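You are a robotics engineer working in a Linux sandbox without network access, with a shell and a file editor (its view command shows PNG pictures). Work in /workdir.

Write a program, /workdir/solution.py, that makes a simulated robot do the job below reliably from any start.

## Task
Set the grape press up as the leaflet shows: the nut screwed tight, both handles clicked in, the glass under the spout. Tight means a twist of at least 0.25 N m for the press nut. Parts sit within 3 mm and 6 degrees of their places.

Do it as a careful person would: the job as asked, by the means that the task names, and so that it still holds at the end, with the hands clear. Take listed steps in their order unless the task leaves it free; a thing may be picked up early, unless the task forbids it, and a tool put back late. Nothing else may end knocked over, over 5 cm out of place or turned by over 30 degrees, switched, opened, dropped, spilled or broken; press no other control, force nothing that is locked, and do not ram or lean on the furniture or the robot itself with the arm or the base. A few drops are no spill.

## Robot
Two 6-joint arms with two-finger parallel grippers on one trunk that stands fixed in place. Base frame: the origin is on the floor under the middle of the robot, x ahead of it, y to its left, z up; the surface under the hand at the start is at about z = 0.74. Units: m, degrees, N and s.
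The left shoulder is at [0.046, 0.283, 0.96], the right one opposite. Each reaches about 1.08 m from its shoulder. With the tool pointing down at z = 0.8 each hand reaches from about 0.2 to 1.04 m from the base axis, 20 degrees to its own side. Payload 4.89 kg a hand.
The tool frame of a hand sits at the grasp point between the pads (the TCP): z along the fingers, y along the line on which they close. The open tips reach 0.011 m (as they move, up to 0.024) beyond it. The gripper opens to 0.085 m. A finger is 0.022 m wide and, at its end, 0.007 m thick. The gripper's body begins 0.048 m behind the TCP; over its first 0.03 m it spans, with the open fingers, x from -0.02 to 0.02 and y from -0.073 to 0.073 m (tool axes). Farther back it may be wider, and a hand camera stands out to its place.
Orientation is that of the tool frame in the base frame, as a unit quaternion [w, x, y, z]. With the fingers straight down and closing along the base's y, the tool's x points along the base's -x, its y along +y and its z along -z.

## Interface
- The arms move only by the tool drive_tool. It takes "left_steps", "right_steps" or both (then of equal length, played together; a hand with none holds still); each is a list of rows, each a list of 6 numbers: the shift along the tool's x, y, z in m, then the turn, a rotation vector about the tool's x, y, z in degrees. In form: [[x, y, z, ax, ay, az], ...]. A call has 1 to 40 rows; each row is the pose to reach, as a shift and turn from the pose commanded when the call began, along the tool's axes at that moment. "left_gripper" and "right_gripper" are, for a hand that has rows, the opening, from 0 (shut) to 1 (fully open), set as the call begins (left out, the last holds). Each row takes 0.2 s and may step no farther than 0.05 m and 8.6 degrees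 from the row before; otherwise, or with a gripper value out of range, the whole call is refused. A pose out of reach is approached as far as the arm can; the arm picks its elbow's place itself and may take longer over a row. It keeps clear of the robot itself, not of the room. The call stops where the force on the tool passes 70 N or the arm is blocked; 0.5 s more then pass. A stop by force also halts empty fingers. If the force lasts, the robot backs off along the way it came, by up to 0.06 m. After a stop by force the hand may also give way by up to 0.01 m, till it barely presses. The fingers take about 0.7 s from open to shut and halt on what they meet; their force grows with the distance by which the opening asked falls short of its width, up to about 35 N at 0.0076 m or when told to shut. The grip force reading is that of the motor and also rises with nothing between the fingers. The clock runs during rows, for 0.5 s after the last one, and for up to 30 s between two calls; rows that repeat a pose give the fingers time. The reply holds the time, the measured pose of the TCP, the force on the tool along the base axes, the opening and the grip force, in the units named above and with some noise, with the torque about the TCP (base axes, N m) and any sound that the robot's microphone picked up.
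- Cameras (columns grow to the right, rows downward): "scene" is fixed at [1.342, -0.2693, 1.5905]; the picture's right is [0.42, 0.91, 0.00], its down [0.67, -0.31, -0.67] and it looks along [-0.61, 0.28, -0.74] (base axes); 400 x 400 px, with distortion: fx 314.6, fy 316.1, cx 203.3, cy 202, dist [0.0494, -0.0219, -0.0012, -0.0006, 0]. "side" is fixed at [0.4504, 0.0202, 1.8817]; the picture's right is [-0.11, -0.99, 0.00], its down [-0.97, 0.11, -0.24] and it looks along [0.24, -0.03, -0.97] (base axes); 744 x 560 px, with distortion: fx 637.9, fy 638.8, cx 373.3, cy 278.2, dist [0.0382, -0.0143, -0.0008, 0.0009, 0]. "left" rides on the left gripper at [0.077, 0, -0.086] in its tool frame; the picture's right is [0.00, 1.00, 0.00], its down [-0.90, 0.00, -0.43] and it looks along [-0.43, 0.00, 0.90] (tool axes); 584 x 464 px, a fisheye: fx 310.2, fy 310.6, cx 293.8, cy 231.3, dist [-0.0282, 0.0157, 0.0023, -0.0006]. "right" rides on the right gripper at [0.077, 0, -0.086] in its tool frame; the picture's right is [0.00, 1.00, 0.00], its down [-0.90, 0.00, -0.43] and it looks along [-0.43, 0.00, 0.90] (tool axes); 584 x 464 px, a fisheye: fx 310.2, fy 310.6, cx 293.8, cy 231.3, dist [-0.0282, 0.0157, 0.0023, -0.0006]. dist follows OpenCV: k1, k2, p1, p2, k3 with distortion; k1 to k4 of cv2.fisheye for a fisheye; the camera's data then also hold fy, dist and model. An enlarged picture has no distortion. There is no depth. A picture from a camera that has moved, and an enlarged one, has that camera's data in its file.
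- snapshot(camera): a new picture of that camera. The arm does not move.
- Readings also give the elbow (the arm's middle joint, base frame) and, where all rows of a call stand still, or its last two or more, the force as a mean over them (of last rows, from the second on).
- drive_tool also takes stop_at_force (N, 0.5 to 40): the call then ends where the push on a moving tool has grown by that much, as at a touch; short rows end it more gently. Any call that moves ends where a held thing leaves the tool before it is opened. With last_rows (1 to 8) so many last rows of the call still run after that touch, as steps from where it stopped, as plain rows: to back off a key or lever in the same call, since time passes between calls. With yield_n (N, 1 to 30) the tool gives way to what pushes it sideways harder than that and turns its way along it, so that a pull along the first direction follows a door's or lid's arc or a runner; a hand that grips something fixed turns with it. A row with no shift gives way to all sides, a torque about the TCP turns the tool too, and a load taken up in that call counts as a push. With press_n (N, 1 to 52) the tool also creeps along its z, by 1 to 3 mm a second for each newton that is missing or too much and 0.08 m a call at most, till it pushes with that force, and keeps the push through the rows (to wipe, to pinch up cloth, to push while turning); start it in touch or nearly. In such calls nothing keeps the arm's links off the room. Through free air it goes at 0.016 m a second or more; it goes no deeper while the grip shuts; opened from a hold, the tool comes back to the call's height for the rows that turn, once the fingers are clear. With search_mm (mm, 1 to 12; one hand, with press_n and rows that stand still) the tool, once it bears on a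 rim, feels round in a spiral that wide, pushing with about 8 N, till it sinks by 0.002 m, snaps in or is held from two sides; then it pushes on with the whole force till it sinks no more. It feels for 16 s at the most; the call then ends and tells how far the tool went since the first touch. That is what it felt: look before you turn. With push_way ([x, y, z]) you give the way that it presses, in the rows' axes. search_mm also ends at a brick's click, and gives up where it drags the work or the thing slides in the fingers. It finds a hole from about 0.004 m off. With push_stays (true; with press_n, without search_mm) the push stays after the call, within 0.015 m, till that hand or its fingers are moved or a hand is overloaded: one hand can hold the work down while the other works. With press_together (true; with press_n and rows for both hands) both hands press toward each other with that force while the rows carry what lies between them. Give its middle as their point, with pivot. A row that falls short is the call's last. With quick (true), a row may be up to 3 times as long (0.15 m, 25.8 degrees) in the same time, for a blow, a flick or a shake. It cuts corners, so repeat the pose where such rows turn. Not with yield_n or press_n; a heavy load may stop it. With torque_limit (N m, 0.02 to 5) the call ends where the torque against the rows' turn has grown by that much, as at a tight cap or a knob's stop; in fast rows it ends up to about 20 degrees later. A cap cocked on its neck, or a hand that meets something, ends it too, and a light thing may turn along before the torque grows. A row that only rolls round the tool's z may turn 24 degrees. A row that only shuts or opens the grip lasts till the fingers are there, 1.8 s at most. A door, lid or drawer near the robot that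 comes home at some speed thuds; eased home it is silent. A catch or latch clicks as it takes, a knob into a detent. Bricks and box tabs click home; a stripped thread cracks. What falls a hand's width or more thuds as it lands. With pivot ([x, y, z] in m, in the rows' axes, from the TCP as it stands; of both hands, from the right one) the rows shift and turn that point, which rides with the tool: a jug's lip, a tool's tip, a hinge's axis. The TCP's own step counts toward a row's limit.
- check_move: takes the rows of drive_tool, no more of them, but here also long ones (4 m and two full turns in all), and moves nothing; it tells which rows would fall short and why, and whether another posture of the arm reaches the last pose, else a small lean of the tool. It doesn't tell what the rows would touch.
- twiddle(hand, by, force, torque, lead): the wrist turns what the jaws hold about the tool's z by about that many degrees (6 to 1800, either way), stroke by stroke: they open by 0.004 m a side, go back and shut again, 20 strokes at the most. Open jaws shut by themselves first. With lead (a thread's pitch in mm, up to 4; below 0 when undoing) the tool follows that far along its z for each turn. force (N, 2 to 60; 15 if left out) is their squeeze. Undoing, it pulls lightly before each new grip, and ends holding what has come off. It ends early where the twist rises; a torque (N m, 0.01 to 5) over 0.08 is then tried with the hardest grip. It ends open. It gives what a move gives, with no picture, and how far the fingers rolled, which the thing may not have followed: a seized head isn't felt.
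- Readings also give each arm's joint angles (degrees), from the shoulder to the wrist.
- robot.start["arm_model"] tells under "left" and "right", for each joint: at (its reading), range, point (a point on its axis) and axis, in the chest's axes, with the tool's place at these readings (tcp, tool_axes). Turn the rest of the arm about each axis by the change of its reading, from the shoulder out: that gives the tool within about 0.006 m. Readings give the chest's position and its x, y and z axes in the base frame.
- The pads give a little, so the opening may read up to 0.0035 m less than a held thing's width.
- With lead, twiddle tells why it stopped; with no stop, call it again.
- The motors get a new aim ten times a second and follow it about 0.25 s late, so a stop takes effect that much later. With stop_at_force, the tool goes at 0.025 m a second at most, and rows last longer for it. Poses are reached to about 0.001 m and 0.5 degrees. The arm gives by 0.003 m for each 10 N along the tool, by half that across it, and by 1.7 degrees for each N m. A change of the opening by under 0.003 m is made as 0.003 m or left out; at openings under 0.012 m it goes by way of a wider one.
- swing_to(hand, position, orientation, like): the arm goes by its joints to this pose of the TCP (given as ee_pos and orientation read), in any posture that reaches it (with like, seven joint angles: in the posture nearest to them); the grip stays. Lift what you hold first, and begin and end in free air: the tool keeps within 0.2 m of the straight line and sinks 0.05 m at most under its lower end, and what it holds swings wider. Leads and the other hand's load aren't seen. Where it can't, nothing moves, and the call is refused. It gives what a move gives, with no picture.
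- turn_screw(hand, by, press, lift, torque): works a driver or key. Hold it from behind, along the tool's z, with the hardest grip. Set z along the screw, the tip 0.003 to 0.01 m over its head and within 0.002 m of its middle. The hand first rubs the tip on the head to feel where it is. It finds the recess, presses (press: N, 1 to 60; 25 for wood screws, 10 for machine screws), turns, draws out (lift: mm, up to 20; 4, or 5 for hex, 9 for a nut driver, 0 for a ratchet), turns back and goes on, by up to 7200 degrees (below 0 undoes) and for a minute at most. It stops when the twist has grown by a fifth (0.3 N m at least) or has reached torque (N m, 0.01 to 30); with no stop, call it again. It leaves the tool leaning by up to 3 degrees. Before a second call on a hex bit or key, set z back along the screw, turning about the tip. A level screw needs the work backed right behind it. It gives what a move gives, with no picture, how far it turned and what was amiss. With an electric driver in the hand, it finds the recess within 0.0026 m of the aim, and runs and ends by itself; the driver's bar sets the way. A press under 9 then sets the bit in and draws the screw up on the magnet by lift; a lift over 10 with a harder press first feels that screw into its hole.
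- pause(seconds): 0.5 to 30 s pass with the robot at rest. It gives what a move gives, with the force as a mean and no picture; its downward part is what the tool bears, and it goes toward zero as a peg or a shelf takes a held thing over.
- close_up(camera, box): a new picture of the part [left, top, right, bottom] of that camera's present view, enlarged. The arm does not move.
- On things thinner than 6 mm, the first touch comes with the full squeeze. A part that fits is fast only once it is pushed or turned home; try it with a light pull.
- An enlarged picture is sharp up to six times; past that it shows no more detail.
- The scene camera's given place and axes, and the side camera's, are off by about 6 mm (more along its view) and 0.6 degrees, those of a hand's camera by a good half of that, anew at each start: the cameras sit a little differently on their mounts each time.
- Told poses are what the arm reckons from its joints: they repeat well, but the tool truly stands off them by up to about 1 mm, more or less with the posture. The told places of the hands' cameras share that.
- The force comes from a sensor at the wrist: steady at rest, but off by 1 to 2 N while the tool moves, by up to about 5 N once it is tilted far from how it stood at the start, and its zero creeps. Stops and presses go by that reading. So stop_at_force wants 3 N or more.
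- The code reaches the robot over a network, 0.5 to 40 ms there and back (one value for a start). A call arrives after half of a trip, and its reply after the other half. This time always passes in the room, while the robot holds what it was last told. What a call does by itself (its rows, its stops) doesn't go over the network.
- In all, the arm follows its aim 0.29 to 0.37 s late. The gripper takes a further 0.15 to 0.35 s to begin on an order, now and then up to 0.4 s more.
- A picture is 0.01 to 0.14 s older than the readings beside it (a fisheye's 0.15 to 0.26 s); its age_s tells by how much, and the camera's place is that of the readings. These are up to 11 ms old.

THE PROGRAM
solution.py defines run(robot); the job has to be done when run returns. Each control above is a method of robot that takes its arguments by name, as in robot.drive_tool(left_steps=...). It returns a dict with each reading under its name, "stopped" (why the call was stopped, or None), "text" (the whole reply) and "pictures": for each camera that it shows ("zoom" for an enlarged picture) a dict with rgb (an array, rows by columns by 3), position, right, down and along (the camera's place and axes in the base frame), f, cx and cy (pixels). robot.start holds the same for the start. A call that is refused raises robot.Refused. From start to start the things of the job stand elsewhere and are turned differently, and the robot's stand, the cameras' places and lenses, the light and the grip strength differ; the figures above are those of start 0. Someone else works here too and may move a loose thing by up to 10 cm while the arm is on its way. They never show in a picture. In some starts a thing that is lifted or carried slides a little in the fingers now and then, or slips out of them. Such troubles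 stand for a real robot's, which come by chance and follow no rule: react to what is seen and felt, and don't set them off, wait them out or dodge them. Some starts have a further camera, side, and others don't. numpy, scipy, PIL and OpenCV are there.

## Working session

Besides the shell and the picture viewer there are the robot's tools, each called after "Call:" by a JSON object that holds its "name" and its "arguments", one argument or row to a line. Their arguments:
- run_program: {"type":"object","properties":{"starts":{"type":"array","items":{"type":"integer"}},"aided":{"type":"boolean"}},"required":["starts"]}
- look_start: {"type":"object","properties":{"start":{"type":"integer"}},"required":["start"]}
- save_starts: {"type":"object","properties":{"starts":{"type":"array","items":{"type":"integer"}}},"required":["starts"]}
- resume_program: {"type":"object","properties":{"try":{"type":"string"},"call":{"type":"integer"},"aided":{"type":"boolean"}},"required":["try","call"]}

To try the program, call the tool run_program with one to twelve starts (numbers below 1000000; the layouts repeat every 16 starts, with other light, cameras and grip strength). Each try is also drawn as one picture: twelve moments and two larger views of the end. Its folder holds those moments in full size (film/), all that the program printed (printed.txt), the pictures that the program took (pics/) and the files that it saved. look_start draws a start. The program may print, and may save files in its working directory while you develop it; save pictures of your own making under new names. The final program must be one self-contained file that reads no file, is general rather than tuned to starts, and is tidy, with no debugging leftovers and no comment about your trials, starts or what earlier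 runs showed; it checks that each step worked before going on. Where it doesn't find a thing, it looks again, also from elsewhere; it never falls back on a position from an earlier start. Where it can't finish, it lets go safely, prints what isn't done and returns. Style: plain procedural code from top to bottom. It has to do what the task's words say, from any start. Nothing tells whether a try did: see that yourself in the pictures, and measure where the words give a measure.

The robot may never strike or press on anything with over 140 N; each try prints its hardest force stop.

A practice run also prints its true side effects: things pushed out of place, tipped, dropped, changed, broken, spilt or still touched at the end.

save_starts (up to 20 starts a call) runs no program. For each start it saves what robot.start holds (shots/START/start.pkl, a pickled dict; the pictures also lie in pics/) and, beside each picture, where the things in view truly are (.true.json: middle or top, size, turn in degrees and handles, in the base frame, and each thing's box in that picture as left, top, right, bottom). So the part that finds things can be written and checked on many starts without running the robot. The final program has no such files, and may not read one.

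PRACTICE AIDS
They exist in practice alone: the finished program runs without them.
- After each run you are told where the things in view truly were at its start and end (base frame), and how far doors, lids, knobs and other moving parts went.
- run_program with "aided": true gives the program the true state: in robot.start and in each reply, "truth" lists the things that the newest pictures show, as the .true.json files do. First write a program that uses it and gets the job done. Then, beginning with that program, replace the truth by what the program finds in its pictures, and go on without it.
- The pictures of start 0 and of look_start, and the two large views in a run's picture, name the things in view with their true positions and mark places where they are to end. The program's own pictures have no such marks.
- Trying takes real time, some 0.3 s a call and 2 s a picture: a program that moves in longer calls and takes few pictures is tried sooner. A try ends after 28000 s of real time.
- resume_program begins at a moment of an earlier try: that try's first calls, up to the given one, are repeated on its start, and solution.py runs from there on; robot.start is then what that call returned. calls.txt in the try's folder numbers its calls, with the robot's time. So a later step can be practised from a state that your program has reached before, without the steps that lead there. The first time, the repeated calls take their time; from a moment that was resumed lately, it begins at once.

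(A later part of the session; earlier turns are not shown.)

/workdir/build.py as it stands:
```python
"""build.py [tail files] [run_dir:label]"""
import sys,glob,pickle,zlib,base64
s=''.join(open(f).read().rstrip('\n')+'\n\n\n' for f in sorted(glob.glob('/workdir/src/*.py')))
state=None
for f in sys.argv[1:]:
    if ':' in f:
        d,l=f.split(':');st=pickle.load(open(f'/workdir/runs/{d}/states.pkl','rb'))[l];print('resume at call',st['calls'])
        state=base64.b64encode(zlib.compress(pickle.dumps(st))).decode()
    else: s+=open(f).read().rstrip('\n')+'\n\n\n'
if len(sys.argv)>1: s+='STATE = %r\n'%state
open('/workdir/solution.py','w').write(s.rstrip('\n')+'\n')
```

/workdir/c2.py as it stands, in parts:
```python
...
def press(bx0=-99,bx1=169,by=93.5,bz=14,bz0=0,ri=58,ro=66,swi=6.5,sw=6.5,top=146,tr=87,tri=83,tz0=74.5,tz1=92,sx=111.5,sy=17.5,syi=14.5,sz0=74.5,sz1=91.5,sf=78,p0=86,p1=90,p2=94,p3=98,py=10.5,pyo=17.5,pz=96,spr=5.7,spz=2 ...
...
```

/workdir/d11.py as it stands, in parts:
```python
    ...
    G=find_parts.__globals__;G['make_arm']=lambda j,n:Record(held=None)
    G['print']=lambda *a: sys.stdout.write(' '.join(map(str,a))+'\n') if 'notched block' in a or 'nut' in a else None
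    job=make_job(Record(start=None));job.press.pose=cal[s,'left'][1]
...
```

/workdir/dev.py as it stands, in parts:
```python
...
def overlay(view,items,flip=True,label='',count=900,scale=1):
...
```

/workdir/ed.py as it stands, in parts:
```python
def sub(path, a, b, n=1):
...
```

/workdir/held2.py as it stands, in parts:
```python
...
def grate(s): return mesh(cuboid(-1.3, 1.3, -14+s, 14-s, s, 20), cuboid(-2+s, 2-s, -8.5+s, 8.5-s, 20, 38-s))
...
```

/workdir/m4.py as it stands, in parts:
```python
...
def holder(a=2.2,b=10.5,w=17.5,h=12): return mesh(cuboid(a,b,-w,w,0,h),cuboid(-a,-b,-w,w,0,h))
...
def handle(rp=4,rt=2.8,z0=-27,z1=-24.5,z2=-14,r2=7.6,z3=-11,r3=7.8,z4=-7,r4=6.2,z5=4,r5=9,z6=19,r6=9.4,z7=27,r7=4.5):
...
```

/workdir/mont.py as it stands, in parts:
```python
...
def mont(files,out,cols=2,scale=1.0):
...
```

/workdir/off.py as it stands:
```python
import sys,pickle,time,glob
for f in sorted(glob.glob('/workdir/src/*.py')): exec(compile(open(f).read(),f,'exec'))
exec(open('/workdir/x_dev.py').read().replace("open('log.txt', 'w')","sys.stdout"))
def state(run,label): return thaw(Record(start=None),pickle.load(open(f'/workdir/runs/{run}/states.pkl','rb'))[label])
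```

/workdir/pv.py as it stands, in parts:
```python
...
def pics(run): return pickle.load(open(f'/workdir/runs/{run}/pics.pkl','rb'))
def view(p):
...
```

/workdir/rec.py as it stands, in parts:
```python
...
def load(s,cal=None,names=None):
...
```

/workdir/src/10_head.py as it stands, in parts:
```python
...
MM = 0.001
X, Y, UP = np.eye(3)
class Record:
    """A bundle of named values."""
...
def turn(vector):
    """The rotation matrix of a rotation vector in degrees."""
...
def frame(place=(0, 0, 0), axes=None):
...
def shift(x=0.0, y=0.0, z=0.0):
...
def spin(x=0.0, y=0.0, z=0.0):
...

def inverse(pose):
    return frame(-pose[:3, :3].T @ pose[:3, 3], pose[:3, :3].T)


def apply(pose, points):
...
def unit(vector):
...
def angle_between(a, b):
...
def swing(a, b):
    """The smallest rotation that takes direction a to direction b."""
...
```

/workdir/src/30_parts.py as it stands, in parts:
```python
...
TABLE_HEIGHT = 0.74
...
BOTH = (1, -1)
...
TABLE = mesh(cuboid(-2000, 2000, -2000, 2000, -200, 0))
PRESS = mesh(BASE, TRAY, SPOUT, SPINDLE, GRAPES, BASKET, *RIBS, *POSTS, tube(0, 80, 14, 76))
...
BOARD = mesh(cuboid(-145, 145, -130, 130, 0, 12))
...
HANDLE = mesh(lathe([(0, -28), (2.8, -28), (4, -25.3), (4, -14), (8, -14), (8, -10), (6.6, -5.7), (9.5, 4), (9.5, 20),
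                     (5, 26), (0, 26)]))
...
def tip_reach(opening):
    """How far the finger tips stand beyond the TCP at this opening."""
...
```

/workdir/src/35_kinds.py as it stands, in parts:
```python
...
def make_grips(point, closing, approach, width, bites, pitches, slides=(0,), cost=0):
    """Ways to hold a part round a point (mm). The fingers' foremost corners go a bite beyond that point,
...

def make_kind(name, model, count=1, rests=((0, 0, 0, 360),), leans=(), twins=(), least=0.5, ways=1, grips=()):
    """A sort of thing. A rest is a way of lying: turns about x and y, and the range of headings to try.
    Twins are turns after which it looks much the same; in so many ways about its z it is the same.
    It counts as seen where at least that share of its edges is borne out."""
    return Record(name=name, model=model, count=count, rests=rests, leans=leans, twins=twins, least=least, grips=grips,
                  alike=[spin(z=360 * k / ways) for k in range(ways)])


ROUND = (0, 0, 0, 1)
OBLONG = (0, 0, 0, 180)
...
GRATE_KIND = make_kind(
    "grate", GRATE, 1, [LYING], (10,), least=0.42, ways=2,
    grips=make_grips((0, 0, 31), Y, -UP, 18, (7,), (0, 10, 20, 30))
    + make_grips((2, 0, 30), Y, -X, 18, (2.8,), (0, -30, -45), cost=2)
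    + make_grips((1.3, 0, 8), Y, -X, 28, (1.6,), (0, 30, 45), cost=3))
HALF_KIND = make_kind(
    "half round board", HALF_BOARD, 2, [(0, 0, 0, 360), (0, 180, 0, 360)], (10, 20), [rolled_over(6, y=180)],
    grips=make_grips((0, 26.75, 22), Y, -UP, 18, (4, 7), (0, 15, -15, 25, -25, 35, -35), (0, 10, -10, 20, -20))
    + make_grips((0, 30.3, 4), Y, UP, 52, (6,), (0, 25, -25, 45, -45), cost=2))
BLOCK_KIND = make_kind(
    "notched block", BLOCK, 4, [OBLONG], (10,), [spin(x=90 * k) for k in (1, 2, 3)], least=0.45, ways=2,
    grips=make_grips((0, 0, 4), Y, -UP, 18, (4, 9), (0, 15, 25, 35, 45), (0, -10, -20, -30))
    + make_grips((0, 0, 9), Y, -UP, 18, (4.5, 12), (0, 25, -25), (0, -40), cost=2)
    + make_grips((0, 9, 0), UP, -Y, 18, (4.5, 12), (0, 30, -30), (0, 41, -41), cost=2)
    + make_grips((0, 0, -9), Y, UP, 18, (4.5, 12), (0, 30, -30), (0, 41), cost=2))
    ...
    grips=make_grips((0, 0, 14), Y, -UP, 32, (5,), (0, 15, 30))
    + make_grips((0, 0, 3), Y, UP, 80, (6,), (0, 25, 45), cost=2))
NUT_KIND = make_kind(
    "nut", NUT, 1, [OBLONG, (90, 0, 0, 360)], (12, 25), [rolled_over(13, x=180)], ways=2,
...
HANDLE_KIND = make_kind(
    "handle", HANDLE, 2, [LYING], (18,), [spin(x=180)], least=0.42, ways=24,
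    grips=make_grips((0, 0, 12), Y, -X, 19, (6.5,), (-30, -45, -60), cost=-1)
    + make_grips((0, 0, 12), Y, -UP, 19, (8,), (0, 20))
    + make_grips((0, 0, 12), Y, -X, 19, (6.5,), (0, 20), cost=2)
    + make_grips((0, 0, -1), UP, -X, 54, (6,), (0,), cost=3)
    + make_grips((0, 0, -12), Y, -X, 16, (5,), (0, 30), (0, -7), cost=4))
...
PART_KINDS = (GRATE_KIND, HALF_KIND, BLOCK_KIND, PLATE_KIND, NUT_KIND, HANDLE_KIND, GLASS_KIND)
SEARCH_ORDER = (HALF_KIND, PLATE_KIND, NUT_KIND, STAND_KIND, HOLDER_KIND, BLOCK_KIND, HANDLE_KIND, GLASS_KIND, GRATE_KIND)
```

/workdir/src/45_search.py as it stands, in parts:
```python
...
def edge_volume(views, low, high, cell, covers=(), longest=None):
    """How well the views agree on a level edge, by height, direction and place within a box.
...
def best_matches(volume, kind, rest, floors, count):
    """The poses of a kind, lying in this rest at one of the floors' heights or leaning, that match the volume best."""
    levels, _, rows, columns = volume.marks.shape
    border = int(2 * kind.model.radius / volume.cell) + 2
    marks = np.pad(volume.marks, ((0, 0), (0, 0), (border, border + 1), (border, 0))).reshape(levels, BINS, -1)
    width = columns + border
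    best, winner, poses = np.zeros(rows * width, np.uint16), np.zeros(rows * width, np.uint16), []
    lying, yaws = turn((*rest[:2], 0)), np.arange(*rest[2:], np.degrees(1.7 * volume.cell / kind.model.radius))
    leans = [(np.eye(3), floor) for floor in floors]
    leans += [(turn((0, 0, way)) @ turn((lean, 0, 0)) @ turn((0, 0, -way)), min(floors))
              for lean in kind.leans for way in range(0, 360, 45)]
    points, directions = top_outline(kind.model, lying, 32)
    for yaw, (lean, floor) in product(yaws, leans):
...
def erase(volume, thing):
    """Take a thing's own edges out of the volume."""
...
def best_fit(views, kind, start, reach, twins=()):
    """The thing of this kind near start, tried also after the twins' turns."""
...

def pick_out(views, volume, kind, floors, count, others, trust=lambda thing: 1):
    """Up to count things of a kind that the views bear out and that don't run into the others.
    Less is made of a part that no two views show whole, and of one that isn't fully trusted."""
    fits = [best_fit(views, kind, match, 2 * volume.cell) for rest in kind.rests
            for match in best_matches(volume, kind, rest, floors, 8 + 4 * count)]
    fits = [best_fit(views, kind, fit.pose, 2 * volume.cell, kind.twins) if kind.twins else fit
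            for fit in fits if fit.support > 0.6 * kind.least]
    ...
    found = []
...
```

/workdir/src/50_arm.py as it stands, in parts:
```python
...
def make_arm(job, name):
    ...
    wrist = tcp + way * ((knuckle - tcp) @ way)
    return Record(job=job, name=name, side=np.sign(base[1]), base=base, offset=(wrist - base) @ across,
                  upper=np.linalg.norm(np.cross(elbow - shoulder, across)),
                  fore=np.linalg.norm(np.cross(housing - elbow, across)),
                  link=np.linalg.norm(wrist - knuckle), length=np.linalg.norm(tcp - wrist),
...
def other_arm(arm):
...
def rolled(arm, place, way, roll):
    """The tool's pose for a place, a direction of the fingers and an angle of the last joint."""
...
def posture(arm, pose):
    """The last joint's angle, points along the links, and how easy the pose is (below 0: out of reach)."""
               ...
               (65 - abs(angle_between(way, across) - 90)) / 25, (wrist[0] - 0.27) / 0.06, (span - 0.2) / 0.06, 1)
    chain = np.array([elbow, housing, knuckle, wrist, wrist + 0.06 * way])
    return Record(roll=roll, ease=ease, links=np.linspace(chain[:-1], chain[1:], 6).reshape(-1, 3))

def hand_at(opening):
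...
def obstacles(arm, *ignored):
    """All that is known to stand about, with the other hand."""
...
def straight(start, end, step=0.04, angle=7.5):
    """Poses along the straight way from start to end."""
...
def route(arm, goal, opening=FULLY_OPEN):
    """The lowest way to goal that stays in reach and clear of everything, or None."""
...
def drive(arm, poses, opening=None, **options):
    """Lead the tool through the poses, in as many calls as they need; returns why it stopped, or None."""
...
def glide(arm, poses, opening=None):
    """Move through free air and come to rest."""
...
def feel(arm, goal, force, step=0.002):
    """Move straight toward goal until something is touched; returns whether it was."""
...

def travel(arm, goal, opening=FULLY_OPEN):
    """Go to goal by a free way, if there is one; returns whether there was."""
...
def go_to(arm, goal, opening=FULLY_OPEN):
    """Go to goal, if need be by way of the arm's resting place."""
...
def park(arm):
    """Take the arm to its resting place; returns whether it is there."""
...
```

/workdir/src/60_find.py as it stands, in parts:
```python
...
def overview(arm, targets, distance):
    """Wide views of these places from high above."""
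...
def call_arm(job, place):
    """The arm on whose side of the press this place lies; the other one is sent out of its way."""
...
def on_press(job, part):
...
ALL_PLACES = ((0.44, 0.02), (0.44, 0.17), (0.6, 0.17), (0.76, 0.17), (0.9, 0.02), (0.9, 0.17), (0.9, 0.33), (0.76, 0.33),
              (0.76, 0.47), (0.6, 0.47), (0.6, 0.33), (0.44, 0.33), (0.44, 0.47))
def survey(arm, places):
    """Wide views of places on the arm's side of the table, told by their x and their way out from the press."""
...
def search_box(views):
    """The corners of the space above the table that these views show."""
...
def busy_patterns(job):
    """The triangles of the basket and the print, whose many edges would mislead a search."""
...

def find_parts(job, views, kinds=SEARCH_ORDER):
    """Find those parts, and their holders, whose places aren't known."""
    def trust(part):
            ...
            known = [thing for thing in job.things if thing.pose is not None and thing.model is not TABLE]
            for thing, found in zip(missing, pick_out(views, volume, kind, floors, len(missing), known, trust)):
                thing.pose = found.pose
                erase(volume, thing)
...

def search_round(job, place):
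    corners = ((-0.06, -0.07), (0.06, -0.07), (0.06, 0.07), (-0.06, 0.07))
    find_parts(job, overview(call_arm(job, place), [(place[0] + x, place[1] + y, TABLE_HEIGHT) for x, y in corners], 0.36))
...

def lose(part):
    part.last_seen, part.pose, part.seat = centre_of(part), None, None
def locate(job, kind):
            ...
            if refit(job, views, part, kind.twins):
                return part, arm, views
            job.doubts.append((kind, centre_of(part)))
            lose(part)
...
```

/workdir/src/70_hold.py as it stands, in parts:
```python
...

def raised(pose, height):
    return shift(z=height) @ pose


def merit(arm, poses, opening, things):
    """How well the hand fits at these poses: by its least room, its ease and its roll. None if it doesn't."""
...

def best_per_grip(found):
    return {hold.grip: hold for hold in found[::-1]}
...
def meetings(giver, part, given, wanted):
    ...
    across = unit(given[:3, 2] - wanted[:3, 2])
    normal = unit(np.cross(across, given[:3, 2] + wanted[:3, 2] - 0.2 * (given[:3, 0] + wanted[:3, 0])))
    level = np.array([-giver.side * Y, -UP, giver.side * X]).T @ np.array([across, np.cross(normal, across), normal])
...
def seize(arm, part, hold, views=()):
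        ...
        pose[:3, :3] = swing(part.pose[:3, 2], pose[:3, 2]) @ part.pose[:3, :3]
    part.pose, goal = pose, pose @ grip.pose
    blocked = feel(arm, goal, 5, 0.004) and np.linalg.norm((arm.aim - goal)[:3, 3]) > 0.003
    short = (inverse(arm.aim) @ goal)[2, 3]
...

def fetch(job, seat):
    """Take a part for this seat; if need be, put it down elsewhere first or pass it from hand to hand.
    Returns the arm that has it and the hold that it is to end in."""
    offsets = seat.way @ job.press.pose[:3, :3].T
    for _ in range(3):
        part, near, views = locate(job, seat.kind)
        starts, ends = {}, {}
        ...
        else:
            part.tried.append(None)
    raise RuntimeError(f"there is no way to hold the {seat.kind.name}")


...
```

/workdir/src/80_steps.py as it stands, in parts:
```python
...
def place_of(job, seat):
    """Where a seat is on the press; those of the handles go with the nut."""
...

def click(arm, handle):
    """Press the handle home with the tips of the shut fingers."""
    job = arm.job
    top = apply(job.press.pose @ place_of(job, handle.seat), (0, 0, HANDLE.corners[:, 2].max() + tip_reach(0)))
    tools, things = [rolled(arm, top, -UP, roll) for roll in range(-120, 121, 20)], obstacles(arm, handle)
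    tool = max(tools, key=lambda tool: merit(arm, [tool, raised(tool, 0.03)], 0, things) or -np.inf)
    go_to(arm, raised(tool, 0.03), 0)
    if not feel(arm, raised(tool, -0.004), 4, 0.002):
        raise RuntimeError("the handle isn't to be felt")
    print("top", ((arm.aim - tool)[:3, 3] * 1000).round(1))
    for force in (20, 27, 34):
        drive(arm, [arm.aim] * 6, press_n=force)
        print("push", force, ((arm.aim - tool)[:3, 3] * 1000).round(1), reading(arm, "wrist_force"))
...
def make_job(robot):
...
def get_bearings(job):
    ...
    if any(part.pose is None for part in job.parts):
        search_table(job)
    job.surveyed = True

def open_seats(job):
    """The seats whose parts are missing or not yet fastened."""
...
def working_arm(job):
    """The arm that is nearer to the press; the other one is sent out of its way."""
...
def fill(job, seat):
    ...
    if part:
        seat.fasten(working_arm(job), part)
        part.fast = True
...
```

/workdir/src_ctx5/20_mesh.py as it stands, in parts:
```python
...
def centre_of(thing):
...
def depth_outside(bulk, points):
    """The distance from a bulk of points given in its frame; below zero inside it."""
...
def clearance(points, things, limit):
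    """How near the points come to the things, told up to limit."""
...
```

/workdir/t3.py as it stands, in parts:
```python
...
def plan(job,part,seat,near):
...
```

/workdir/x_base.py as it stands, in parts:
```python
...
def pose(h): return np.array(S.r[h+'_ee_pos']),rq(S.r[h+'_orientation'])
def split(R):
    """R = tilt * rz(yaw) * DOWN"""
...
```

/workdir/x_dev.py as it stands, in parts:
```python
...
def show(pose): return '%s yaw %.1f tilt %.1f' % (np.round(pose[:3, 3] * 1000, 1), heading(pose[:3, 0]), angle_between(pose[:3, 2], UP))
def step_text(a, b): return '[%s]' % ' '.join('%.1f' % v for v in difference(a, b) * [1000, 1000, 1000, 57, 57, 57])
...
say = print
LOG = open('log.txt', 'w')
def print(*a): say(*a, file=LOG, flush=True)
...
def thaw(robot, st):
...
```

```bash
cd /workdir && cp -r src src_ctx6 && cat ed.py && cat > e1.py <<'EOF'
from ed import *
sub('35_kinds', '''def make_kind(name, model, count=1, rests=((0, 0, 0, 360),), leans=(), twins=(), least=0.5, ways=1, grips=()):
    """A sort of thing. A rest is a way of lying: turns about x and y, and the range of headings to try.
    Twins are turns after which it looks much the same; in so many ways about its z it is the same.
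    It counts as seen where at least that share of its edges is borne out."""
    return Record(name=name, model=model, count=count, rests=rests, leans=leans, twins=twins, least=least, grips=grips,
                  alike=[spin(z=360 * k / ways) for k in range(ways)])
''', '''def make_kind(name, model, count=1, rests=((0, 0, 0, 360),), leans=(), twins=(), least=0.5, ways=1, grips=()):
    """A sort of thing. A rest is a usual way of lying: turns about x and y, and the range of headings to try;
    tumbles are all the others. Twins are turns after which it looks much the same; in so many ways about its z
    it is the same. It counts as seen where at least that share of its edges is borne out."""
    tumbles = [(tilt * np.cos(way), tilt * np.sin(way), 0, 360) for tilt in np.arange(20, 170, 20)
               for way in np.linspace(0, 2 * np.pi / ways, int(17 * np.sin(np.radians(tilt)) / ways) + 1, endpoint=False)]
    return Record(name=name, model=model, count=count, rests=rests, tumbles=tumbles, leans=leans, twins=twins,
                  least=least, grips=grips, alike=[spin(z=360 * k / ways) for k in range(ways)])
''')
sub('45_search', '''              for lean in kind.leans for way in range(0, 360, 45)]''', '''              for lean in kind.leans for way in range(0, 360, 45) if rest in kind.rests]''')
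sub('45_search', '''def pick_out(views, volume, kind, floors, count, others, trust=lambda thing: 1):''', '''def pick_out(views, volume, kind, floors, count, others, trust=lambda thing: 1, tumbled=False):''')
sub('45_search', '''    fits = [best_fit(views, kind, match, 2 * volume.cell) for rest in kind.rests
            for match in best_matches(volume, kind, rest, floors, 8 + 4 * count)]
''', '''    fits = [best_fit(views, kind, match, 2 * volume.cell) for rest in (kind.tumbles if tumbled else kind.rests)
            for match in best_matches(volume, kind, rest, floors, 2 if tumbled else 8 + 4 * count)]
''')
EOF
python e1.py && cat > d12.py <<'EOF'
from pv import *
import time
exec(open('x_dev.py').read().replace("open('log.txt', 'w')","sys.stdout"))
def state(run,label): return thaw(Record(start=None),pickle.load(open(f'/workdir/runs/{run}/states.pkl','rb'))[label])
run_,label,a,b,name=sys.argv[1:6]
job=state(run_,label);P=pics(run_);views=[view(P[i]) for i in range(int(a),int(b))]
kind=[k for k in PART_KINDS if k.name.startswith(name)][0];print(len(kind.tumbles))
t=time.time()
volume = edge_volume(views, *search_box(views), 0.002, busy_patterns(job), 0.16);print(volume.marks.shape,time.time()-t)
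for thing in job.parts+job.fixtures:
    if thing.pose is not None: erase(volume,thing)
known=[thing for thing in job.things if thing.pose is not None and thing.model is not TABLE]
res=[]
for rest in kind.tumbles:
    for m in best_matches(volume,kind,rest,[0.74,0.752],2): res.append(m)
print(time.time()-t)
fits=[best_fit(views,kind,m,0.004) for m in res];print(time.time()-t)
for f,m in sorted(zip(fits,res),key=lambda f:-f[0].support)[:8]: print(show(f.pose),round(f.support,2),centre_of(f).round(3),step_text(f.pose,m))
f=max(fits,key=lambda f:f.support)
mont([overlay(v,[(kind.model,f.pose)]) for v in views[:4]],'v/a.png',2,0.8)
EOF
export OMP_NUM_THREADS=1; python d12.py 020_start24 setback2 57 61 half & python d12.py 020_start27 setback3 64 68 half; wait
```

```text
def sub(path, a, b, n=1):
    s=open(path).read(); assert s.count(a)>=1, (path,a); open(path,'w').write(s.replace(a,b) if n==0 else s.replace(a,b,n))
def cut(path, start, end, new):
    """replace from start up to (not including) end; end None = to the end of the file"""
    s=open(path).read(); i=s.index(start); j=len(s) if end is None else s.index(end,i+1); open(path,'w').write(s[:i]+new+s[j:])Traceback (most recent call last):
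  File "/workdir/e1.py", line 2, in <module>
    sub('35_kinds', '''def make_kind(name, model, count=1, rests=((0, 0, 0, 360),), leans=(), twins=(), least=0.5, ways=1, grips=()):
    ~~~^^^^^^^^^^^^^^^^^^^^^^^^^^^^^^^^^^^^^^^^^^^^^^^^^^^^^^^^^^^^^^^^^^^^^^^^^^^^^^^^^^^^^^^^^^^^^^^^^^^^^^^^^^^^^^^^^^^^^^^^^^^^^^
        """A sort of thing. A rest is a way of lying: turns about x and y, and the range of headings to try.
        ^^^^^^^^^^^^^^^^^^^^^^^^^^^^^^^^^^^^^^^^^^^^^^^^^^^^^^^^^^^^^^^^^^^^^^^^^^^^^^^^^^^^^^^^^^^^^^^^^^^^
    ...<11 lines>...
                      least=least, grips=grips, alike=[spin(z=360 * k / ways) for k in range(ways)])
                      ^^^^^^^^^^^^^^^^^^^^^^^^^^^^^^^^^^^^^^^^^^^^^^^^^^^^^^^^^^^^^^^^^^^^^^^^^^^^^^
    ''')
    ^^^^
  File "/workdir/ed.py", line 2, in sub
    s=open(path).read(); assert s.count(a)>=1, (path,a); open(path,'w').write(s.replace(a,b) if n==0 else s.replace(a,b,n))
      ~~~~^^^^^^
FileNotFoundError: [Errno 2] No such file or directory: '35_kinds'
python3.13: can't open file '/workdir/d12.py': [Errno 2] No such file or directory
python3.13: can't open file '/workdir/d12.py': [Errno 2] No such file or directory
```

```bash
cd /workdir && cat > ed.py <<'EOF'
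def full(p): return p if '/' in p or '.' in p else f'/workdir/src/{p}.py'
def sub(path, a, b, n=1):
    path=full(path); s=open(path).read(); assert s.count(a)>=1, (path,a); open(path,'w').write(s.replace(a,b) if n==0 else s.replace(a,b,n))
def cut(path, start, end, new):
    """replace from start up to (not including) end; end None = to the end of the file"""
    path=full(path); s=open(path).read(); i=s.index(start); j=len(s) if end is None else s.index(end,i+1); open(path,'w').write(s[:i]+new+s[j:])
EOF
python e1.py && cat > d12.py <<'EOF'
from pv import *
import time
exec(open('x_dev.py').read().replace("open('log.txt', 'w')","sys.stdout"))
def state(run,label): return thaw(Record(start=None),pickle.load(open(f'/workdir/runs/{run}/states.pkl','rb'))[label])
run_,label,a,b,name=sys.argv[1:6]
job=state(run_,label);P=pics(run_);views=[view(P[i]) for i in range(int(a),int(b))]
kind=[k for k in PART_KINDS if k.name.startswith(name)][0];print(len(kind.tumbles))
t=time.time()
volume = edge_volume(views, *search_box(views), 0.002, busy_patterns(job), 0.16);print(volume.marks.shape,time.time()-t)
for thing in job.parts+job.fixtures:
    if thing.pose is not None: erase(volume,thing)
known=[thing for thing in job.things if thing.pose is not None and thing.model is not TABLE]
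res=[]
for rest in kind.tumbles:
    for m in best_matches(volume,kind,rest,[0.74,0.752],2): res.append(m)
print(time.time()-t)
fits=[best_fit(views,kind,m,0.004) for m in res];print(time.time()-t)
for f,m in sorted(zip(fits,res),key=lambda f:-f[0].support)[:8]: print(show(f.pose),round(f.support,2),centre_of(f).round(3),step_text(f.pose,m))
f=max(fits,key=lambda f:f.support)
mont([overlay(v,[(kind.model,f.pose)]) for v in views[:4]],'v/a.png',2,0.8)
EOF
cat dev.py | head -30; export OMP_NUM_THREADS=1; python d12.py 020_start24 setback2 57 61 half > o1.txt 2>&1 & python d12.py 020_start27 setback3 64 68 half; wait; cat o1.txt
```

```text
import glob,pickle,sys,time
for f in sorted(glob.glob('/workdir/src/*.py')): exec(compile(open(f).read(),f,'exec'))
from mont import mont
def overlay(view,items,flip=True,label='',count=900,scale=1):
    im=cv2.cvtColor(np.clip(view.rgb,0,255).astype(np.uint8),cv2.COLOR_RGB2BGR)
    if scale!=1: im=cv2.resize(im,None,fx=scale,fy=scale,interpolation=cv2.INTER_CUBIC if scale>1 else cv2.INTER_AREA)
    cols=[(0,255,0),(255,0,0),(255,0,255),(255,255,0),(0,0,255),(0,255,255)]
    for k,(m,pose) in enumerate(items):
        try: pts,d=edge_points(view,m,pose,count)
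        except Exception as e: continue
        for u in (project(view,apply(pose,pts))+0.5)*scale-0.5:
            x,y=int(round(u[0])),int(round(u[1])); im[y:y+1,x:x+1]=cols[k%6]
            if scale>=1: im[y:y+2,x:x+2]=cols[k%6]
    if flip: im=im[::-1,::-1].copy()
    cv2.putText(im,label,(5,20),0,0.6,(0,255,0),2)
    return im
def show(pose): return '%s yaw %.2f tilt %.2f'%(np.round(pose[:3,3]*1000,1),heading(pose[:3,0]),angle_between(pose[:3,2],UP))
98
(16, 8, 283, 375) 1.3696444034576416
18.59352731704712
23.541934728622437
[ 548.  -355.   756.2] yaw 136.8 tilt 129.3 0.77 [ 0.568 -0.333  0.771] [-1.1 -0.9 -6.1 8.1 19.0 -2.6]
[ 547.9 -354.9  756.1] yaw 136.8 tilt 129.3 0.77 [ 0.568 -0.333  0.771] [-0.0 -2.6 1.8 -7.3 5.7 1.3]
[ 547.7 -355.4  758.8] yaw 136.8 tilt 140.5 0.48 [ 0.57  -0.332  0.767] [-0.1 -0.4 -2.9 1.3 2.3 -1.6]
[ 546.1 -355.2  761.4] yaw 136.2 tilt 144.8 0.47 [ 0.568 -0.331  0.767] [1.0 -2.1 -4.9 7.5 9.5 -3.0]
[ 548.  -356.5  757.2] yaw 136.9 tilt 150.7 0.46 [ 0.571 -0.332  0.76 ] [1.0 -0.6 -2.8 6.1 -7.0 -1.5]
[ 547.4 -355.8  760.3] yaw 137.7 tilt 141.7 0.45 [ 0.57  -0.332  0.768] [3.1 -3.2 -6.0 -7.8 -11.9 2.1]
[ 553.7 -349.   749.1] yaw -44.8 tilt 49.4 0.45 [ 0.56  -0.343  0.781] [-5.2 -5.8 0.8 -7.5 7.4 -1.7]
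[ 427.3 -472.5  789.2] yaw 98.4 tilt 94.8 0.42 [ 0.443 -0.446  0.802] [-0.8 1.0 -0.4 1.6 -5.2 1.1]
98
(16, 8, 286, 376) 1.418081283569336
18.46894407272339
24.348236560821533
[ 544.8 -274.7  793.3] yaw -28.8 tilt 75.2 0.64 [ 0.568 -0.262  0.774] [-2.9 -1.6 -2.0 2.7 -6.8 1.6]
[ 544.9 -274.8  793. ] yaw -28.8 tilt 74.8 0.63 [ 0.568 -0.261  0.774] [-1.2 4.4 4.5 -14.6 2.4 -4.7]
[ 548.2 -263.2  795.6] yaw 151.3 tilt 102.8 0.44 [ 0.562 -0.277  0.769] [-3.2 0.1 -1.9 0.9 -5.4 0.6]
[ 578.7 -274.2  753.2] yaw 151.3 tilt 74.9 0.4 [ 0.564 -0.262  0.78 ] [3.5 -14.5 -3.2 -17.6 -6.7 -5.0]
[ 546.4 -265.2  798.3] yaw 151.6 tilt 118.5 0.38 [ 0.566 -0.268  0.772] [1.1 -1.5 -0.4 -2.0 -5.0 -1.3]
[ 552.5 -276.4  789. ] yaw -24.9 tilt 74.4 0.38 [ 0.571 -0.26   0.766] [-0.6 1.9 0.3 -17.3 -6.0 -0.9]
[ 552.2 -275.9  790.1] yaw -24.5 tilt 77.7 0.37 [ 0.57  -0.262  0.766] [-2.2 0.9 -5.3 -2.7 -13.4 1.6]
[ 538.9 -271.9  793.1] yaw -29.4 tilt 78.0 0.34 [ 0.565 -0.261  0.775] [4.5 -3.1 -2.3 4.5 7.0 4.7]
```

```bash
cd /workdir && cat > e2.py <<'EOF'
from ed import *
sub('45_search', '''for rest in (kind.tumbles if tumbled else kind.rests)
            for match in best_matches(volume, kind, rest, floors, 2 if tumbled else 8 + 4 * count)]''',
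'''for rest in [*kind.rests, *kind.tumbles * tumbled]
            for match in best_matches(volume, kind, rest, floors, 8 + 4 * count if rest in kind.rests else 2)]''')
sub('60_find', '''def find_parts(job, views, kinds=SEARCH_ORDER):
    """Find those parts, and their holders, whose places aren't known."""''', '''def find_parts(job, views, kinds=SEARCH_ORDER, tumbled=None):
    """Find those parts, and their holders, whose places aren't known. One kind may have tumbled any way up."""''')
sub('60_find', '''            for thing, found in zip(missing, pick_out(views, volume, kind, floors, len(missing), known, trust)):
''', '''            for thing, found in zip(missing, pick_out(views, volume, kind, floors, len(missing), known, trust, kind is tumbled)):
''')
cut('60_find', 'def search_round', 'def lose', '''def search_round(job, place, kind):
    corners = ((-0.06, -0.07), (0.06, -0.07), (0.06, 0.07), (-0.06, 0.07))
    views = overview(call_arm(job, place), [(place[0] + x, place[1] + y, TABLE_HEIGHT) for x, y in corners], 0.36)
    find_parts(job, views, tumbled=kind)


def search_table(job, kind=None):
    views = []
    for arm in job.arms:
        park(other_arm(arm))
        views += survey(arm, ALL_PLACES)
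    find_parts(job, views, tumbled=kind)
    if job.grate.pose is None:
        job.grate.pose = job.holder.pose


def grounded(job, part, pose):
    """The pose, raised if the part would otherwise be sunk into the table, a board or the press's base."""
    ground = [thing for thing in job.things if thing.model in (TABLE, BOARD, PRESS) and thing.pose is not None]
    lifted = raised(pose, -clearance(apply(pose, part.model.skin), ground, 0))
    return lifted if clearance(apply(lifted, part.model.skin), ground, 0) > -0.2 * MM else pose


''')
sub('60_find', 'search_round(job, place)\n', 'search_round(job, place, kind)\n')
sub('60_find', '''            search_table(job)
            searched''', '''            search_table(job, kind)
            searched''')
sub('60_find', '''                return part, arm, views
''', '''                part.pose = grounded(job, part, part.pose)
                return part, arm, views
''')
sub('70_hold', '''def raised(pose, height):
    return shift(z=height) @ pose


''', '')
sub('10_head', '''def inverse(pose):''', '''def raised(pose, height):
    return shift(z=height) @ pose


def inverse(pose):''')
sub('70_hold', '''    part.pose, goal = pose, pose @ grip.pose
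''', '''    part.pose = grounded(arm.job, part, pose)
    goal = part.pose @ grip.pose
''')
sub('70_hold', '''given[:3, 2] + wanted[:3, 2] - 0.2 * (given[:3, 0] + wanted[:3, 0])''', '''given[:3, 2] + wanted[:3, 2] - 0.25 * given[:3, 0] - 0.15 * wanted[:3, 0]''')
# upper arm
sub('50_arm', '''offset=(wrist - base) @ across,
''', '''offset=(wrist - base) @ across,
                  crank=(shoulder - base) @ across,
''')
sub('50_arm', '''    chain = np.array([elbow, housing, knuckle, wrist, wrist + 0.06 * way])
''', '''    chain = np.array([arm.base + arm.crank * across, elbow + arm.crank * across, elbow, housing, knuckle, wrist,
                      wrist + 0.06 * way])
''')
# grips
sub('35_kinds', '''    + make_grips((0, 30.3, 4), Y, UP, 52, (6,), (0, 25, -25, 45, -45), cost=2))''',
'''    + make_grips((0, 30.3, 4), Y, UP, 52, (6,), (0, 25, -25, 45, -45), cost=2)
    + make_grips((0, 48, 6), UP, -Y, 12, (6,), (0, 35, -35), (0, 18, -18), cost=3)
    + make_grips((0, 10, 6), UP, Y, 12, (5,), (0, 35, -35), (30, -30), cost=2)
    + [grip for side in BOTH for grip in make_grips((49 * side, 12, 6), UP, -side * X, 12, (6,), (0, 35, -35), cost=3)])''')
sub('35_kinds', '''    + make_grips((0, 0, 3), Y, UP, 80, (6,), (0, 25, 45), cost=2))''',
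'''    + make_grips((0, 0, 3), Y, UP, 80, (6,), (0, 25, 45), cost=2)
    + make_grips((32, 0, 3), UP, -X, 6, (6,), (0,), cost=3))''')
sub('35_kinds', '''make_grips((0, 0, -1), UP, -X, 54, (6,), (0,), cost=3)''', '''make_grips((0, 0, -1), UP, -X, 54, (6,), (0,), (0, 7, -7), cost=3)''')
# fastening by the arm on whose side the part is; the click may lean
cut('80_steps', 'def click', '    if not feel(arm, raised(tool, -0.004)', '''def click(arm, handle):
    """Press the handle home with the tips of the shut fingers."""
    job = arm.job
    top = apply(job.press.pose @ place_of(job, handle.seat), (0, 0, HANDLE.corners[:, 2].max()))
    tools = fingertip_poses(arm, top, (top - arm.base) * (1, 1, 0), [0.03 * UP], obstacles(arm, handle))
    if not tools:
        raise RuntimeError("the handle is out of reach")
    tool = tools[0]
    go_to(arm, raised(tool, 0.03), 0)
''')
sub('80_steps', '''        drive(arm, [arm.aim] * 6, press_n=force)''', '''        drive(arm, [arm.aim] * 6, press_n=force, push_way=(-arm.aim[2, :3]).tolist())''')
sub('80_steps', '''        seat.fasten(working_arm(job), part)''', '''        arm = min(job.arms, key=lambda arm: np.linalg.norm(centre_of(part) - arm.base))
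        park(other_arm(arm))
        seat.fasten(arm, part)''')
sub('70_hold', '''def best_per_grip''', '''def fingertip_poses(arm, point, away, offsets, things):
    """Poses that lay the tips of the shut fingers on a point from above, if need be slanting in the level
    direction away, and that are free at these offsets too; the best first."""
    found = []
    for slant, roll in product((0, 12, 24, 36), range(-120, 121, 20)):
        way = unit(np.tan(np.radians(slant)) * unit(away) - UP)
        tool = rolled(arm, point - way * tip_reach(0), way, roll)
        worth = merit(arm, [shift(*offset) @ tool for offset in [0.002 * UP, *offsets]], 0, things)
        if worth is not None:
            found.append((worth - slant / 12, tool))
    return [tool for _, tool in sorted(found, key=lambda pair: -pair[0])]


def best_per_grip''')
EOF
python e2.py && python build.py x_dev.py x_s1.py && python chk.py && cat > t6.py <<'EOF'
from off import *
for k in PART_KINDS:
    bad=[]
    for i,g in enumerate(k.grips):
        hand=Record(model=hand_at(g.width+0.006),pose=g.pose)
        c=clearance(k.model.skin,[hand],0.01)
        if c<0.0015: bad.append((i,round(c*1000,1),g.pose[:3,3].round(3).tolist()))
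    print(k.name,len(k.grips),len(k.tumbles),bad[::2])
EOF
python t6.py; cat t3.py | head -40
```

```text
unused: ['ALL_KINDS', 'run']
grate 20 52 [(8, np.float64(-1.0), [0.024, 0.0, 0.03])]
half round board 192 98 []
notched block 164 52 []
thrust plate 14 8 []
nut 40 52 []
handle 28 8 []
glass 20 8 []
from off import *
def old(run,label):
    job=state(run,label)
    if not hasattr(job,'boards'):
        job.boards=[t for t in job.things if t.kind is BOARD_KIND];job.leaflet=[t for t in job.things if t.kind is LEAFLET_KIND][0]
        for b in job.boards: b.pose[2,3]=0.74
        job.leaflet.model=LEAFLET
        for p in job.parts: p.tried=[];p.proven=True
    return job
def plan(job,part,seat,near):
    for a in job.arms: a.aim=rolled(a, np.array([0.45, 0.52 * a.side, TABLE_HEIGHT + 0.33]), -UP, 0);a.opening=0.085
    t0=time.time();offsets = seat.way @ job.press.pose[:3, :3].T;starts={};ends={}
    for arm in (near, other_arm(near)):
        ends[arm] = holds(arm, part, job.press.pose @ seat.pose if seat.kind is not HANDLE_KIND else job.press.pose@place_of(job,seat), part.kind.grips, LEAVING_SPARE, offsets)
        starts[arm] = holds(arm, part, part.pose, part.kind.grips, TAKING_SPARE)
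        if plans := plans_between(starts[arm], ends[arm]): return 'direct %s %d merit %.1f %.1f  %.1fs'%(arm.name,len(plans),plans[0][0].merit,plans[0][1].merit,time.time()-t0)
    for arm in starts:
        if plans := ends[arm] and plans_aside(arm, part, starts[arm], ends[arm]): return 'aside %s %d cost %.1f %.1fs'%(arm.name,len(plans),plans[0][0].grip.cost,time.time()-t0)
        if plans := plans_across(arm, part, starts[arm], ends[other_arm(arm)]):
            s,e,pose,h=plans[0];g=pose@s.grip.pose;w=h.pose@h.grip.pose
            return 'across %s %d costs %.1f %.1f at %s ways %s %s %.1fs'%(arm.name,len(plans),s.grip.cost,e.grip.cost,pose[:3,3].round(2),g[:3,2].round(2),w[:3,2].round(2),time.time()-t0)
    return 'NONE %s %.1fs'%([(len(starts[a]),len(ends[a])) for a in starts],time.time()-t0)
if __name__=='__main__':
    job=old('019_start19','setback1');part=[p for p in job.parts if p.kind is HANDLE_KIND and not p.seat][0]
    print(plan(job,part,open_seats(job)[0],job.arms[0]))
    job=old('019_start22','setback3')
    for part in [p for p in job.parts if p.kind is BLOCK_KIND and not p.seat]:
        if part.pose[2,2]>0.9: part.pose=part.pose@spin(x=90)
        print(plan(job,part,open_seats(job)[0],job.arms[0]))
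    rng=np.random.default_rng(1)
    for run in sys.argv[1:]:
      for kind,label,rests in ((GRATE_KIND,'bearings',[(0,90)]),(HALF_KIND,'open11',[(0,180)]),(BLOCK_KIND,'open9',[(90,0),(180,0)]),(PLATE_KIND,'open5',[(180,0)]),(NUT_KIND,'open4',[(180,0),(90,0)]),(GLASS_KIND,'open1',[(0,86),(180,0)])):
        for r in rests:
          for k in range(2):
            job=old(run,label);part=[p for p in job.parts if p.kind is kind and not p.seat][0];seat=open_seats(job)[0]
            axes=turn((0,0,rng.uniform(0,360)))@turn((*r,0));c=centre_of(part)
            if kind is GRATE_KIND: c=c+(0.0,0.04,0)
            part.pose=frame((*(c-axes@kind.model.middle)[:2],0.752-(kind.model.corners@axes[2]).min()),axes)
            print(run[4:],kind.name,r,plan(job,part,seat,job.arms[0 if c[1]>job.press.pose[1,3] else 1]))
```

```bash
cd /workdir && sed -i 's/make_grips((2, 0, 30), Y, -X, 18/make_grips((2, 0, 32), Y, -X, 18/' src/35_kinds.py && cat > t7.py <<'EOF'
from t3 import *
import t3
def fresh(run,label):
    import off
    # old states name grips by index; they aren't needed here
    job=state(run,label)
    for a in job.arms: a.crank=-0.138*a.side*np.sign(1);a.held=None
    for p in job.parts: p.tried=[]
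    return job
start=pickle.load(open('shots/13/start.pkl','rb'))
j=make_job(Record(start=start));print([a.crank for a in j.arms],[a.offset for a in j.arms])
def case(run,label,kind,pose=None,k=0):
    job=fresh(run,label)
    part=[p for p in job.parts if p.kind is kind and not p.seat][k]
    if pose is not None: part.pose=pose
    part.pose=grounded(job,part,part.pose)
    c=centre_of(part);print(run,kind.name,show(part.pose),plan(job,part,open_seats(job)[0],job.arms[0 if c[1]>job.press.pose[1,3] else 1]))
def posed(place,yaw,tilt,sign=1): return frame(np.array(place)*MM,turn((0,0,yaw))@turn((sign*tilt,0,0)))
case('020_start24','setback2',HALF_KIND,posed((544.8,-274.7,793.3),-28.8,75.2,-1))
case('020_start27','setback3',HALF_KIND,posed((548,-355,756.2),136.8,129.3,1))
case('020_start25','setback2',GRATE_KIND)
case('020_start28','setback5',HANDLE_KIND)
for k in range(3): case('020_start29','open8',BLOCK_KIND,k=k)
case('020_start26','setback4',BLOCK_KIND,posed((528.6,249.1,749.5),141.4,179.6),k=[0,1][0])
EOF
python t7.py
```

```text
[np.float64(-0.13801271999999998), np.float64(0.13798238)] [np.float64(-0.13398798582619248), np.float64(0.13396490559166557)]
020_start24 half round board [ 544.8 -274.7  794.3] yaw -28.8 tilt 75.2 across right 9 costs 3.9 1.9 at [0.53 0.33 0.95] ways [ 0.59  0.39 -0.71] [-0.64 -0.31 -0.71] 4.2s
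020_start27 half round board [ 548.  -355.   756.2] yaw 136.8 tilt 129.3 across right 9 costs 4.1 1.9 at [0.56 0.33 0.91] ways [ 0.52  0.52 -0.68] [-0.71 -0.19 -0.68] 4.6s
020_start25 grate [ 750.6 -130.8  754.7] yaw -117.9 tilt 87.5 NONE [(0, 13), (0, 3)] 0.9s
020_start28 handle [919.3  90.1 751. ] yaw 174.2 tilt 90.2 aside left 1 cost 3.4 6.4s
020_start29 notched block [ 707.8 -138.9  761.8] yaw 158.1 tilt 1.4 direct right 48 merit -2.1 -2.5  3.2s
020_start29 notched block [729.  462.3 762. ] yaw 103.3 tilt 91.9 across left 9 costs 2.0 3.1 at [0.55 0.41 0.94] ways [-0.31 -0.66 -0.68] [ 0.59  0.42 -0.68] 4.8s
020_start29 notched block [791.9 302.5 749.3] yaw 96.7 tilt 87.6 across left 9 costs 2.0 3.1 at [0.55 0.41 0.94] ways [-0.31 -0.66 -0.68] [ 0.59  0.42 -0.68] 4.5s
020_start26 notched block [528.6 249.1 749.5] yaw 141.4 tilt 179.6 across left 9 costs 2.0 2.5 at [ 0.55 -0.35  0.94] ways [ 0.64 -0.77  0.  ] [-0.64  0.77  0.  ] 4.5s
```

```bash
cd /workdir && cat > e3.py <<'EOF'
from ed import *
cut('60_find','def grounded','def lose','''def grounded(job, part, pose):
    """The pose, made to rest on the table, a board or the press's base if the part seems sunk into one."""
    ground = [thing for thing in job.things if thing.model in (TABLE, BOARD, PRESS) and thing.pose is not None]
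    plumb = max((side * axis for axis in pose[:3, :3].T for side in BOTH), key=lambda axis: axis[2])
    middle = frame(apply(pose, part.model.middle))
    flat = middle @ frame(axes=swing(plumb, UP)) @ inverse(middle) @ pose if angle_between(plumb, UP) < 4 else pose
    sunk = -clearance(apply(flat, part.model.skin), ground, 0)
    lifted = raised(flat, sunk)
    return lifted if sunk > 0 and clearance(apply(lifted, part.model.skin), ground, 0) > -0.2 * MM else pose


''')
EOF
python e3.py; python t7.py 2>&1 | grep grate
```

```text
020_start25 grate [ 750.6 -130.7  754.8] yaw -121.6 tilt 90.0 NONE [(0, 13), (0, 3)] 0.8s
```

```bash
cd /workdir && cat > t8.py <<'EOF'
exec(open('t7.py').read().split("case('020_start24'")[0])
job=fresh('020_start25','setback2');part=job.grate;part.pose=grounded(job,part,part.pose);arm=job.arms[1]
for a in job.arms: a.aim=rolled(a, np.array([0.45, 0.52 * a.side, TABLE_HEIGHT + 0.33]), -UP, 0)
print(show(job.press.pose),show(on_press(job,part)))
for i,g in enumerate(part.kind.grips):
  for al in part.kind.alike:
    tool=part.pose@al@g.pose
    if tool[2,2]>-0.2: continue
    st=posture(arm,tool);sk=apply(tool,hand_at(g.width+0.006).skin)
    loc=apply(inverse(job.press.pose),sk)
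    d=[depth_outside(b,apply(inverse(b.pose),loc)).min()*1000 for b in PRESS.bulks[:3]]
    print(i,round(st.ease,2),round(st.roll),np.round(d,1),[(t.kind and t.kind.name,round(c*1000,1)) for t in obstacles(arm,part)[:-1] if t is not job.press and (c:=clearance(sk,[t],0.004))<0.003])
EOF
python t8.py
```

```text
[np.float64(-0.13801271999999998), np.float64(0.13798238)] [np.float64(-0.13398798582619248), np.float64(0.13396490559166557)]
[679.7 -14.4 739.2] yaw -90.1 tilt 0.1 [116.2  71.   15.9] yaw 42.9 tilt 90.0
4 1 -7 [-6.9 31.8 20.5] [(None, np.float64(-47.0)), ('parts board', np.float64(-5.6))]
5 -0.16 173 [-6.9 31.8 20.5] [(None, np.float64(-2.5)), ('parts board', np.float64(-5.9))]
6 1 -10 [-6.9 23.5 11.5] [(None, np.float64(-26.9)), ('parts board', np.float64(-5.7))]
7 -0.02 170 [-6.9 23.5 11.7] [(None, np.float64(-0.1))]
8 1 -13 [ 1.3 -6.8 -6.4] []
9 0.13 167 [ 1.3 -6.8 -7.7] []
10 1 -13 [ 1.3 -2.7 -7.7] []
11 0.17 167 [ 1.3 -2.7 -8. ] []
12 1 -12 [ 1.3  4.8 -7.8] []
13 0.11 168 [ 1.3  4.8 -8.5] []
14 1 -12 [ 2.1 -8.  10.6] []
15 0.11 168 [ 2.1 -7.9 10.6] []
16 0.56 -9 [ 2.  -6.9 29.4] []
17 -0.04 171 [ 2.  -6.9 29.4] []
18 -0.62 -7 [ 2.  -1.5 39.9] []
19 -0.62 173 [ 2.  -1.5 39.9] [('leaflet', np.float64(-15.4))]
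```

```bash
cd /workdir && cat > e4.py <<'EOF'
from ed import *
sub('70_hold','''def fetch(job, seat):
    """Take a part for this seat; if need be, put it down elsewhere first or pass it from hand to hand.
    Returns the arm that has it and the hold that it is to end in."""
    offsets = seat.way @ job.press.pose[:3, :3].T
    for _ in range(3):
''','''def drag(arm, part):
    """Lay the finger tips on a part that the fingers don't fit round, and draw it into the open."""
    things, skin, centre = obstacles(arm, part), apply(part.pose, part.model.skin), centre_of(part)
    top = np.r_[centre[:2], skin[np.linalg.norm((skin - centre)[:, :2], axis=1) < 0.012, 2].max()]
    inward = unit(np.r_[arm.job.press.pose[:2, 3] + (0, 0.28 * arm.side), centre[2]] - centre)
    standing = [thing for thing in things if thing.model not in (TABLE, BOARD)]
    ways = [turn((0, 0, angle)) @ (0.045 * X) for angle in range(0, 360, 30)]
    for way in sorted(ways, key=lambda way: -clearance(top + way + np.outer((0.03, 0.1), UP), standing, 0.1) - 0.3 * way @ inward):
        tools = fingertip_poses(arm, top, -way, [0.03 * UP, way], things)
        if tools and all(clearance(skin + share * way + 3 * MM * UP, things, MM) > 0 for share in (0.3, 0.6, 1)):
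            print("drag", part.kind.name, way.round(3), show(tools[0]))
            go_to(arm, raised(tools[0], 0.03), 0)
            if feel(arm, raised(tools[0], -0.008), 3):
                press_down(arm, straight(arm.aim, shift(*way) @ arm.aim, 0.003), 4)
            glide(arm, straight(arm.aim, raised(arm.aim, 0.03), 0.01))
            return lose(part)


def fetch(job, seat):
    """Take a part for this seat; if need be, put it down elsewhere first or pass it from hand to hand.
    Returns the arm that has it and the hold that it is to end in."""
    offsets = seat.way @ job.press.pose[:3, :3].T
    for _ in range(4):
''')
sub('70_hold','''        else:
            part.tried.append(None)
''','''        else:
            if None in part.tried and any(ends.values()):
                park(other_arm(near))
                drag(near, part)
            part.tried.append(None)
''')
sub('50_arm','''def travel(''','''def press_down(arm, poses, force):
    """Lead the tool through the poses while it bears down with this force."""
    drive(arm, poses, press_n=force, push_way=(-arm.aim[2, :3]).round(4).tolist())


def travel(''')
sub('80_steps','''        drive(arm, [arm.aim] * 6, press_n=force, push_way=(-arm.aim[2, :3]).tolist())''','''        press_down(arm, [arm.aim] * 6, force)''')
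EOF
python e4.py; cat > t8.py <<'EOF'
exec(open('t7.py').read().split("case('020_start24'")[0])
def go_to(arm,goal,o): raise KeyError(str(bool(route(arm,goal,o))))
for run,lab,kind,a in (('020_start25','setback2',GRATE_KIND,1),('020_start28','setback5',HANDLE_KIND,0)):
    job=fresh(run,lab);part=[p for p in job.parts if p.kind is kind and not p.seat][0];part.pose=grounded(job,part,part.pose)
    for x in job.arms: x.aim=rolled(x, np.array([0.45, 0.52 * x.side, TABLE_HEIGHT + 0.33]), -UP, 0)
    t=time.time()
    try: drag(job.arms[a],part)
    except KeyError as e: print(e)
    print(time.time()-t)
EOF
python t8.py; python build.py x_dev.py x_s1.py; python chk.py
```

```text
[np.float64(-0.13801271999999998), np.float64(0.13798238)] [np.float64(-0.13398798582619248), np.float64(0.13396490559166557)]
drag grate [-0.023 -0.039  0.   ] [ 733.3 -138.6  781. ] yaw -67.9 tilt 180.0
unused: ['ALL_KINDS', 'run']Traceback (most recent call last):
  File "/workdir/t8.py", line 7, in <module>
    try: drag(job.arms[a],part)
         ~~~~^^^^^^^^^^^^^^^^^^
  File "/workdir/src/70_hold.py", line 251, in drag
    go_to(arm, raised(tools[0], 0.03), 0)
    ~~~~~^^^^^^^^^^^^^^^^^^^^^^^^^^^^^^^^
  File "/workdir/src/50_arm.py", line 227, in go_to
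    if not (travel(arm, goal, opening) or park(arm) and travel(arm, goal, opening)):
            ~~~~~~^^^^^^^^^^^^^^^^^^^^
  File "/workdir/src/50_arm.py", line 221, in travel
    glide(arm, poses, None if arm.held else opening)
    ~~~~~^^^^^^^^^^^^^^^^^^^^^^^^^^^^^^^^^^^^^^^^^^^
  File "/workdir/src/50_arm.py", line 198, in glide
    stopped = drive(arm, poses + [end] * 2, opening)
  File "/workdir/src/50_arm.py", line 174, in drive
    job.reply = job.robot.drive_tool(**{arm.name + "_steps": rows}, **options)
                ^^^^^^^^^^^^^^^^^^^^
AttributeError: 'Record' object has no attribute 'drive_tool'
```

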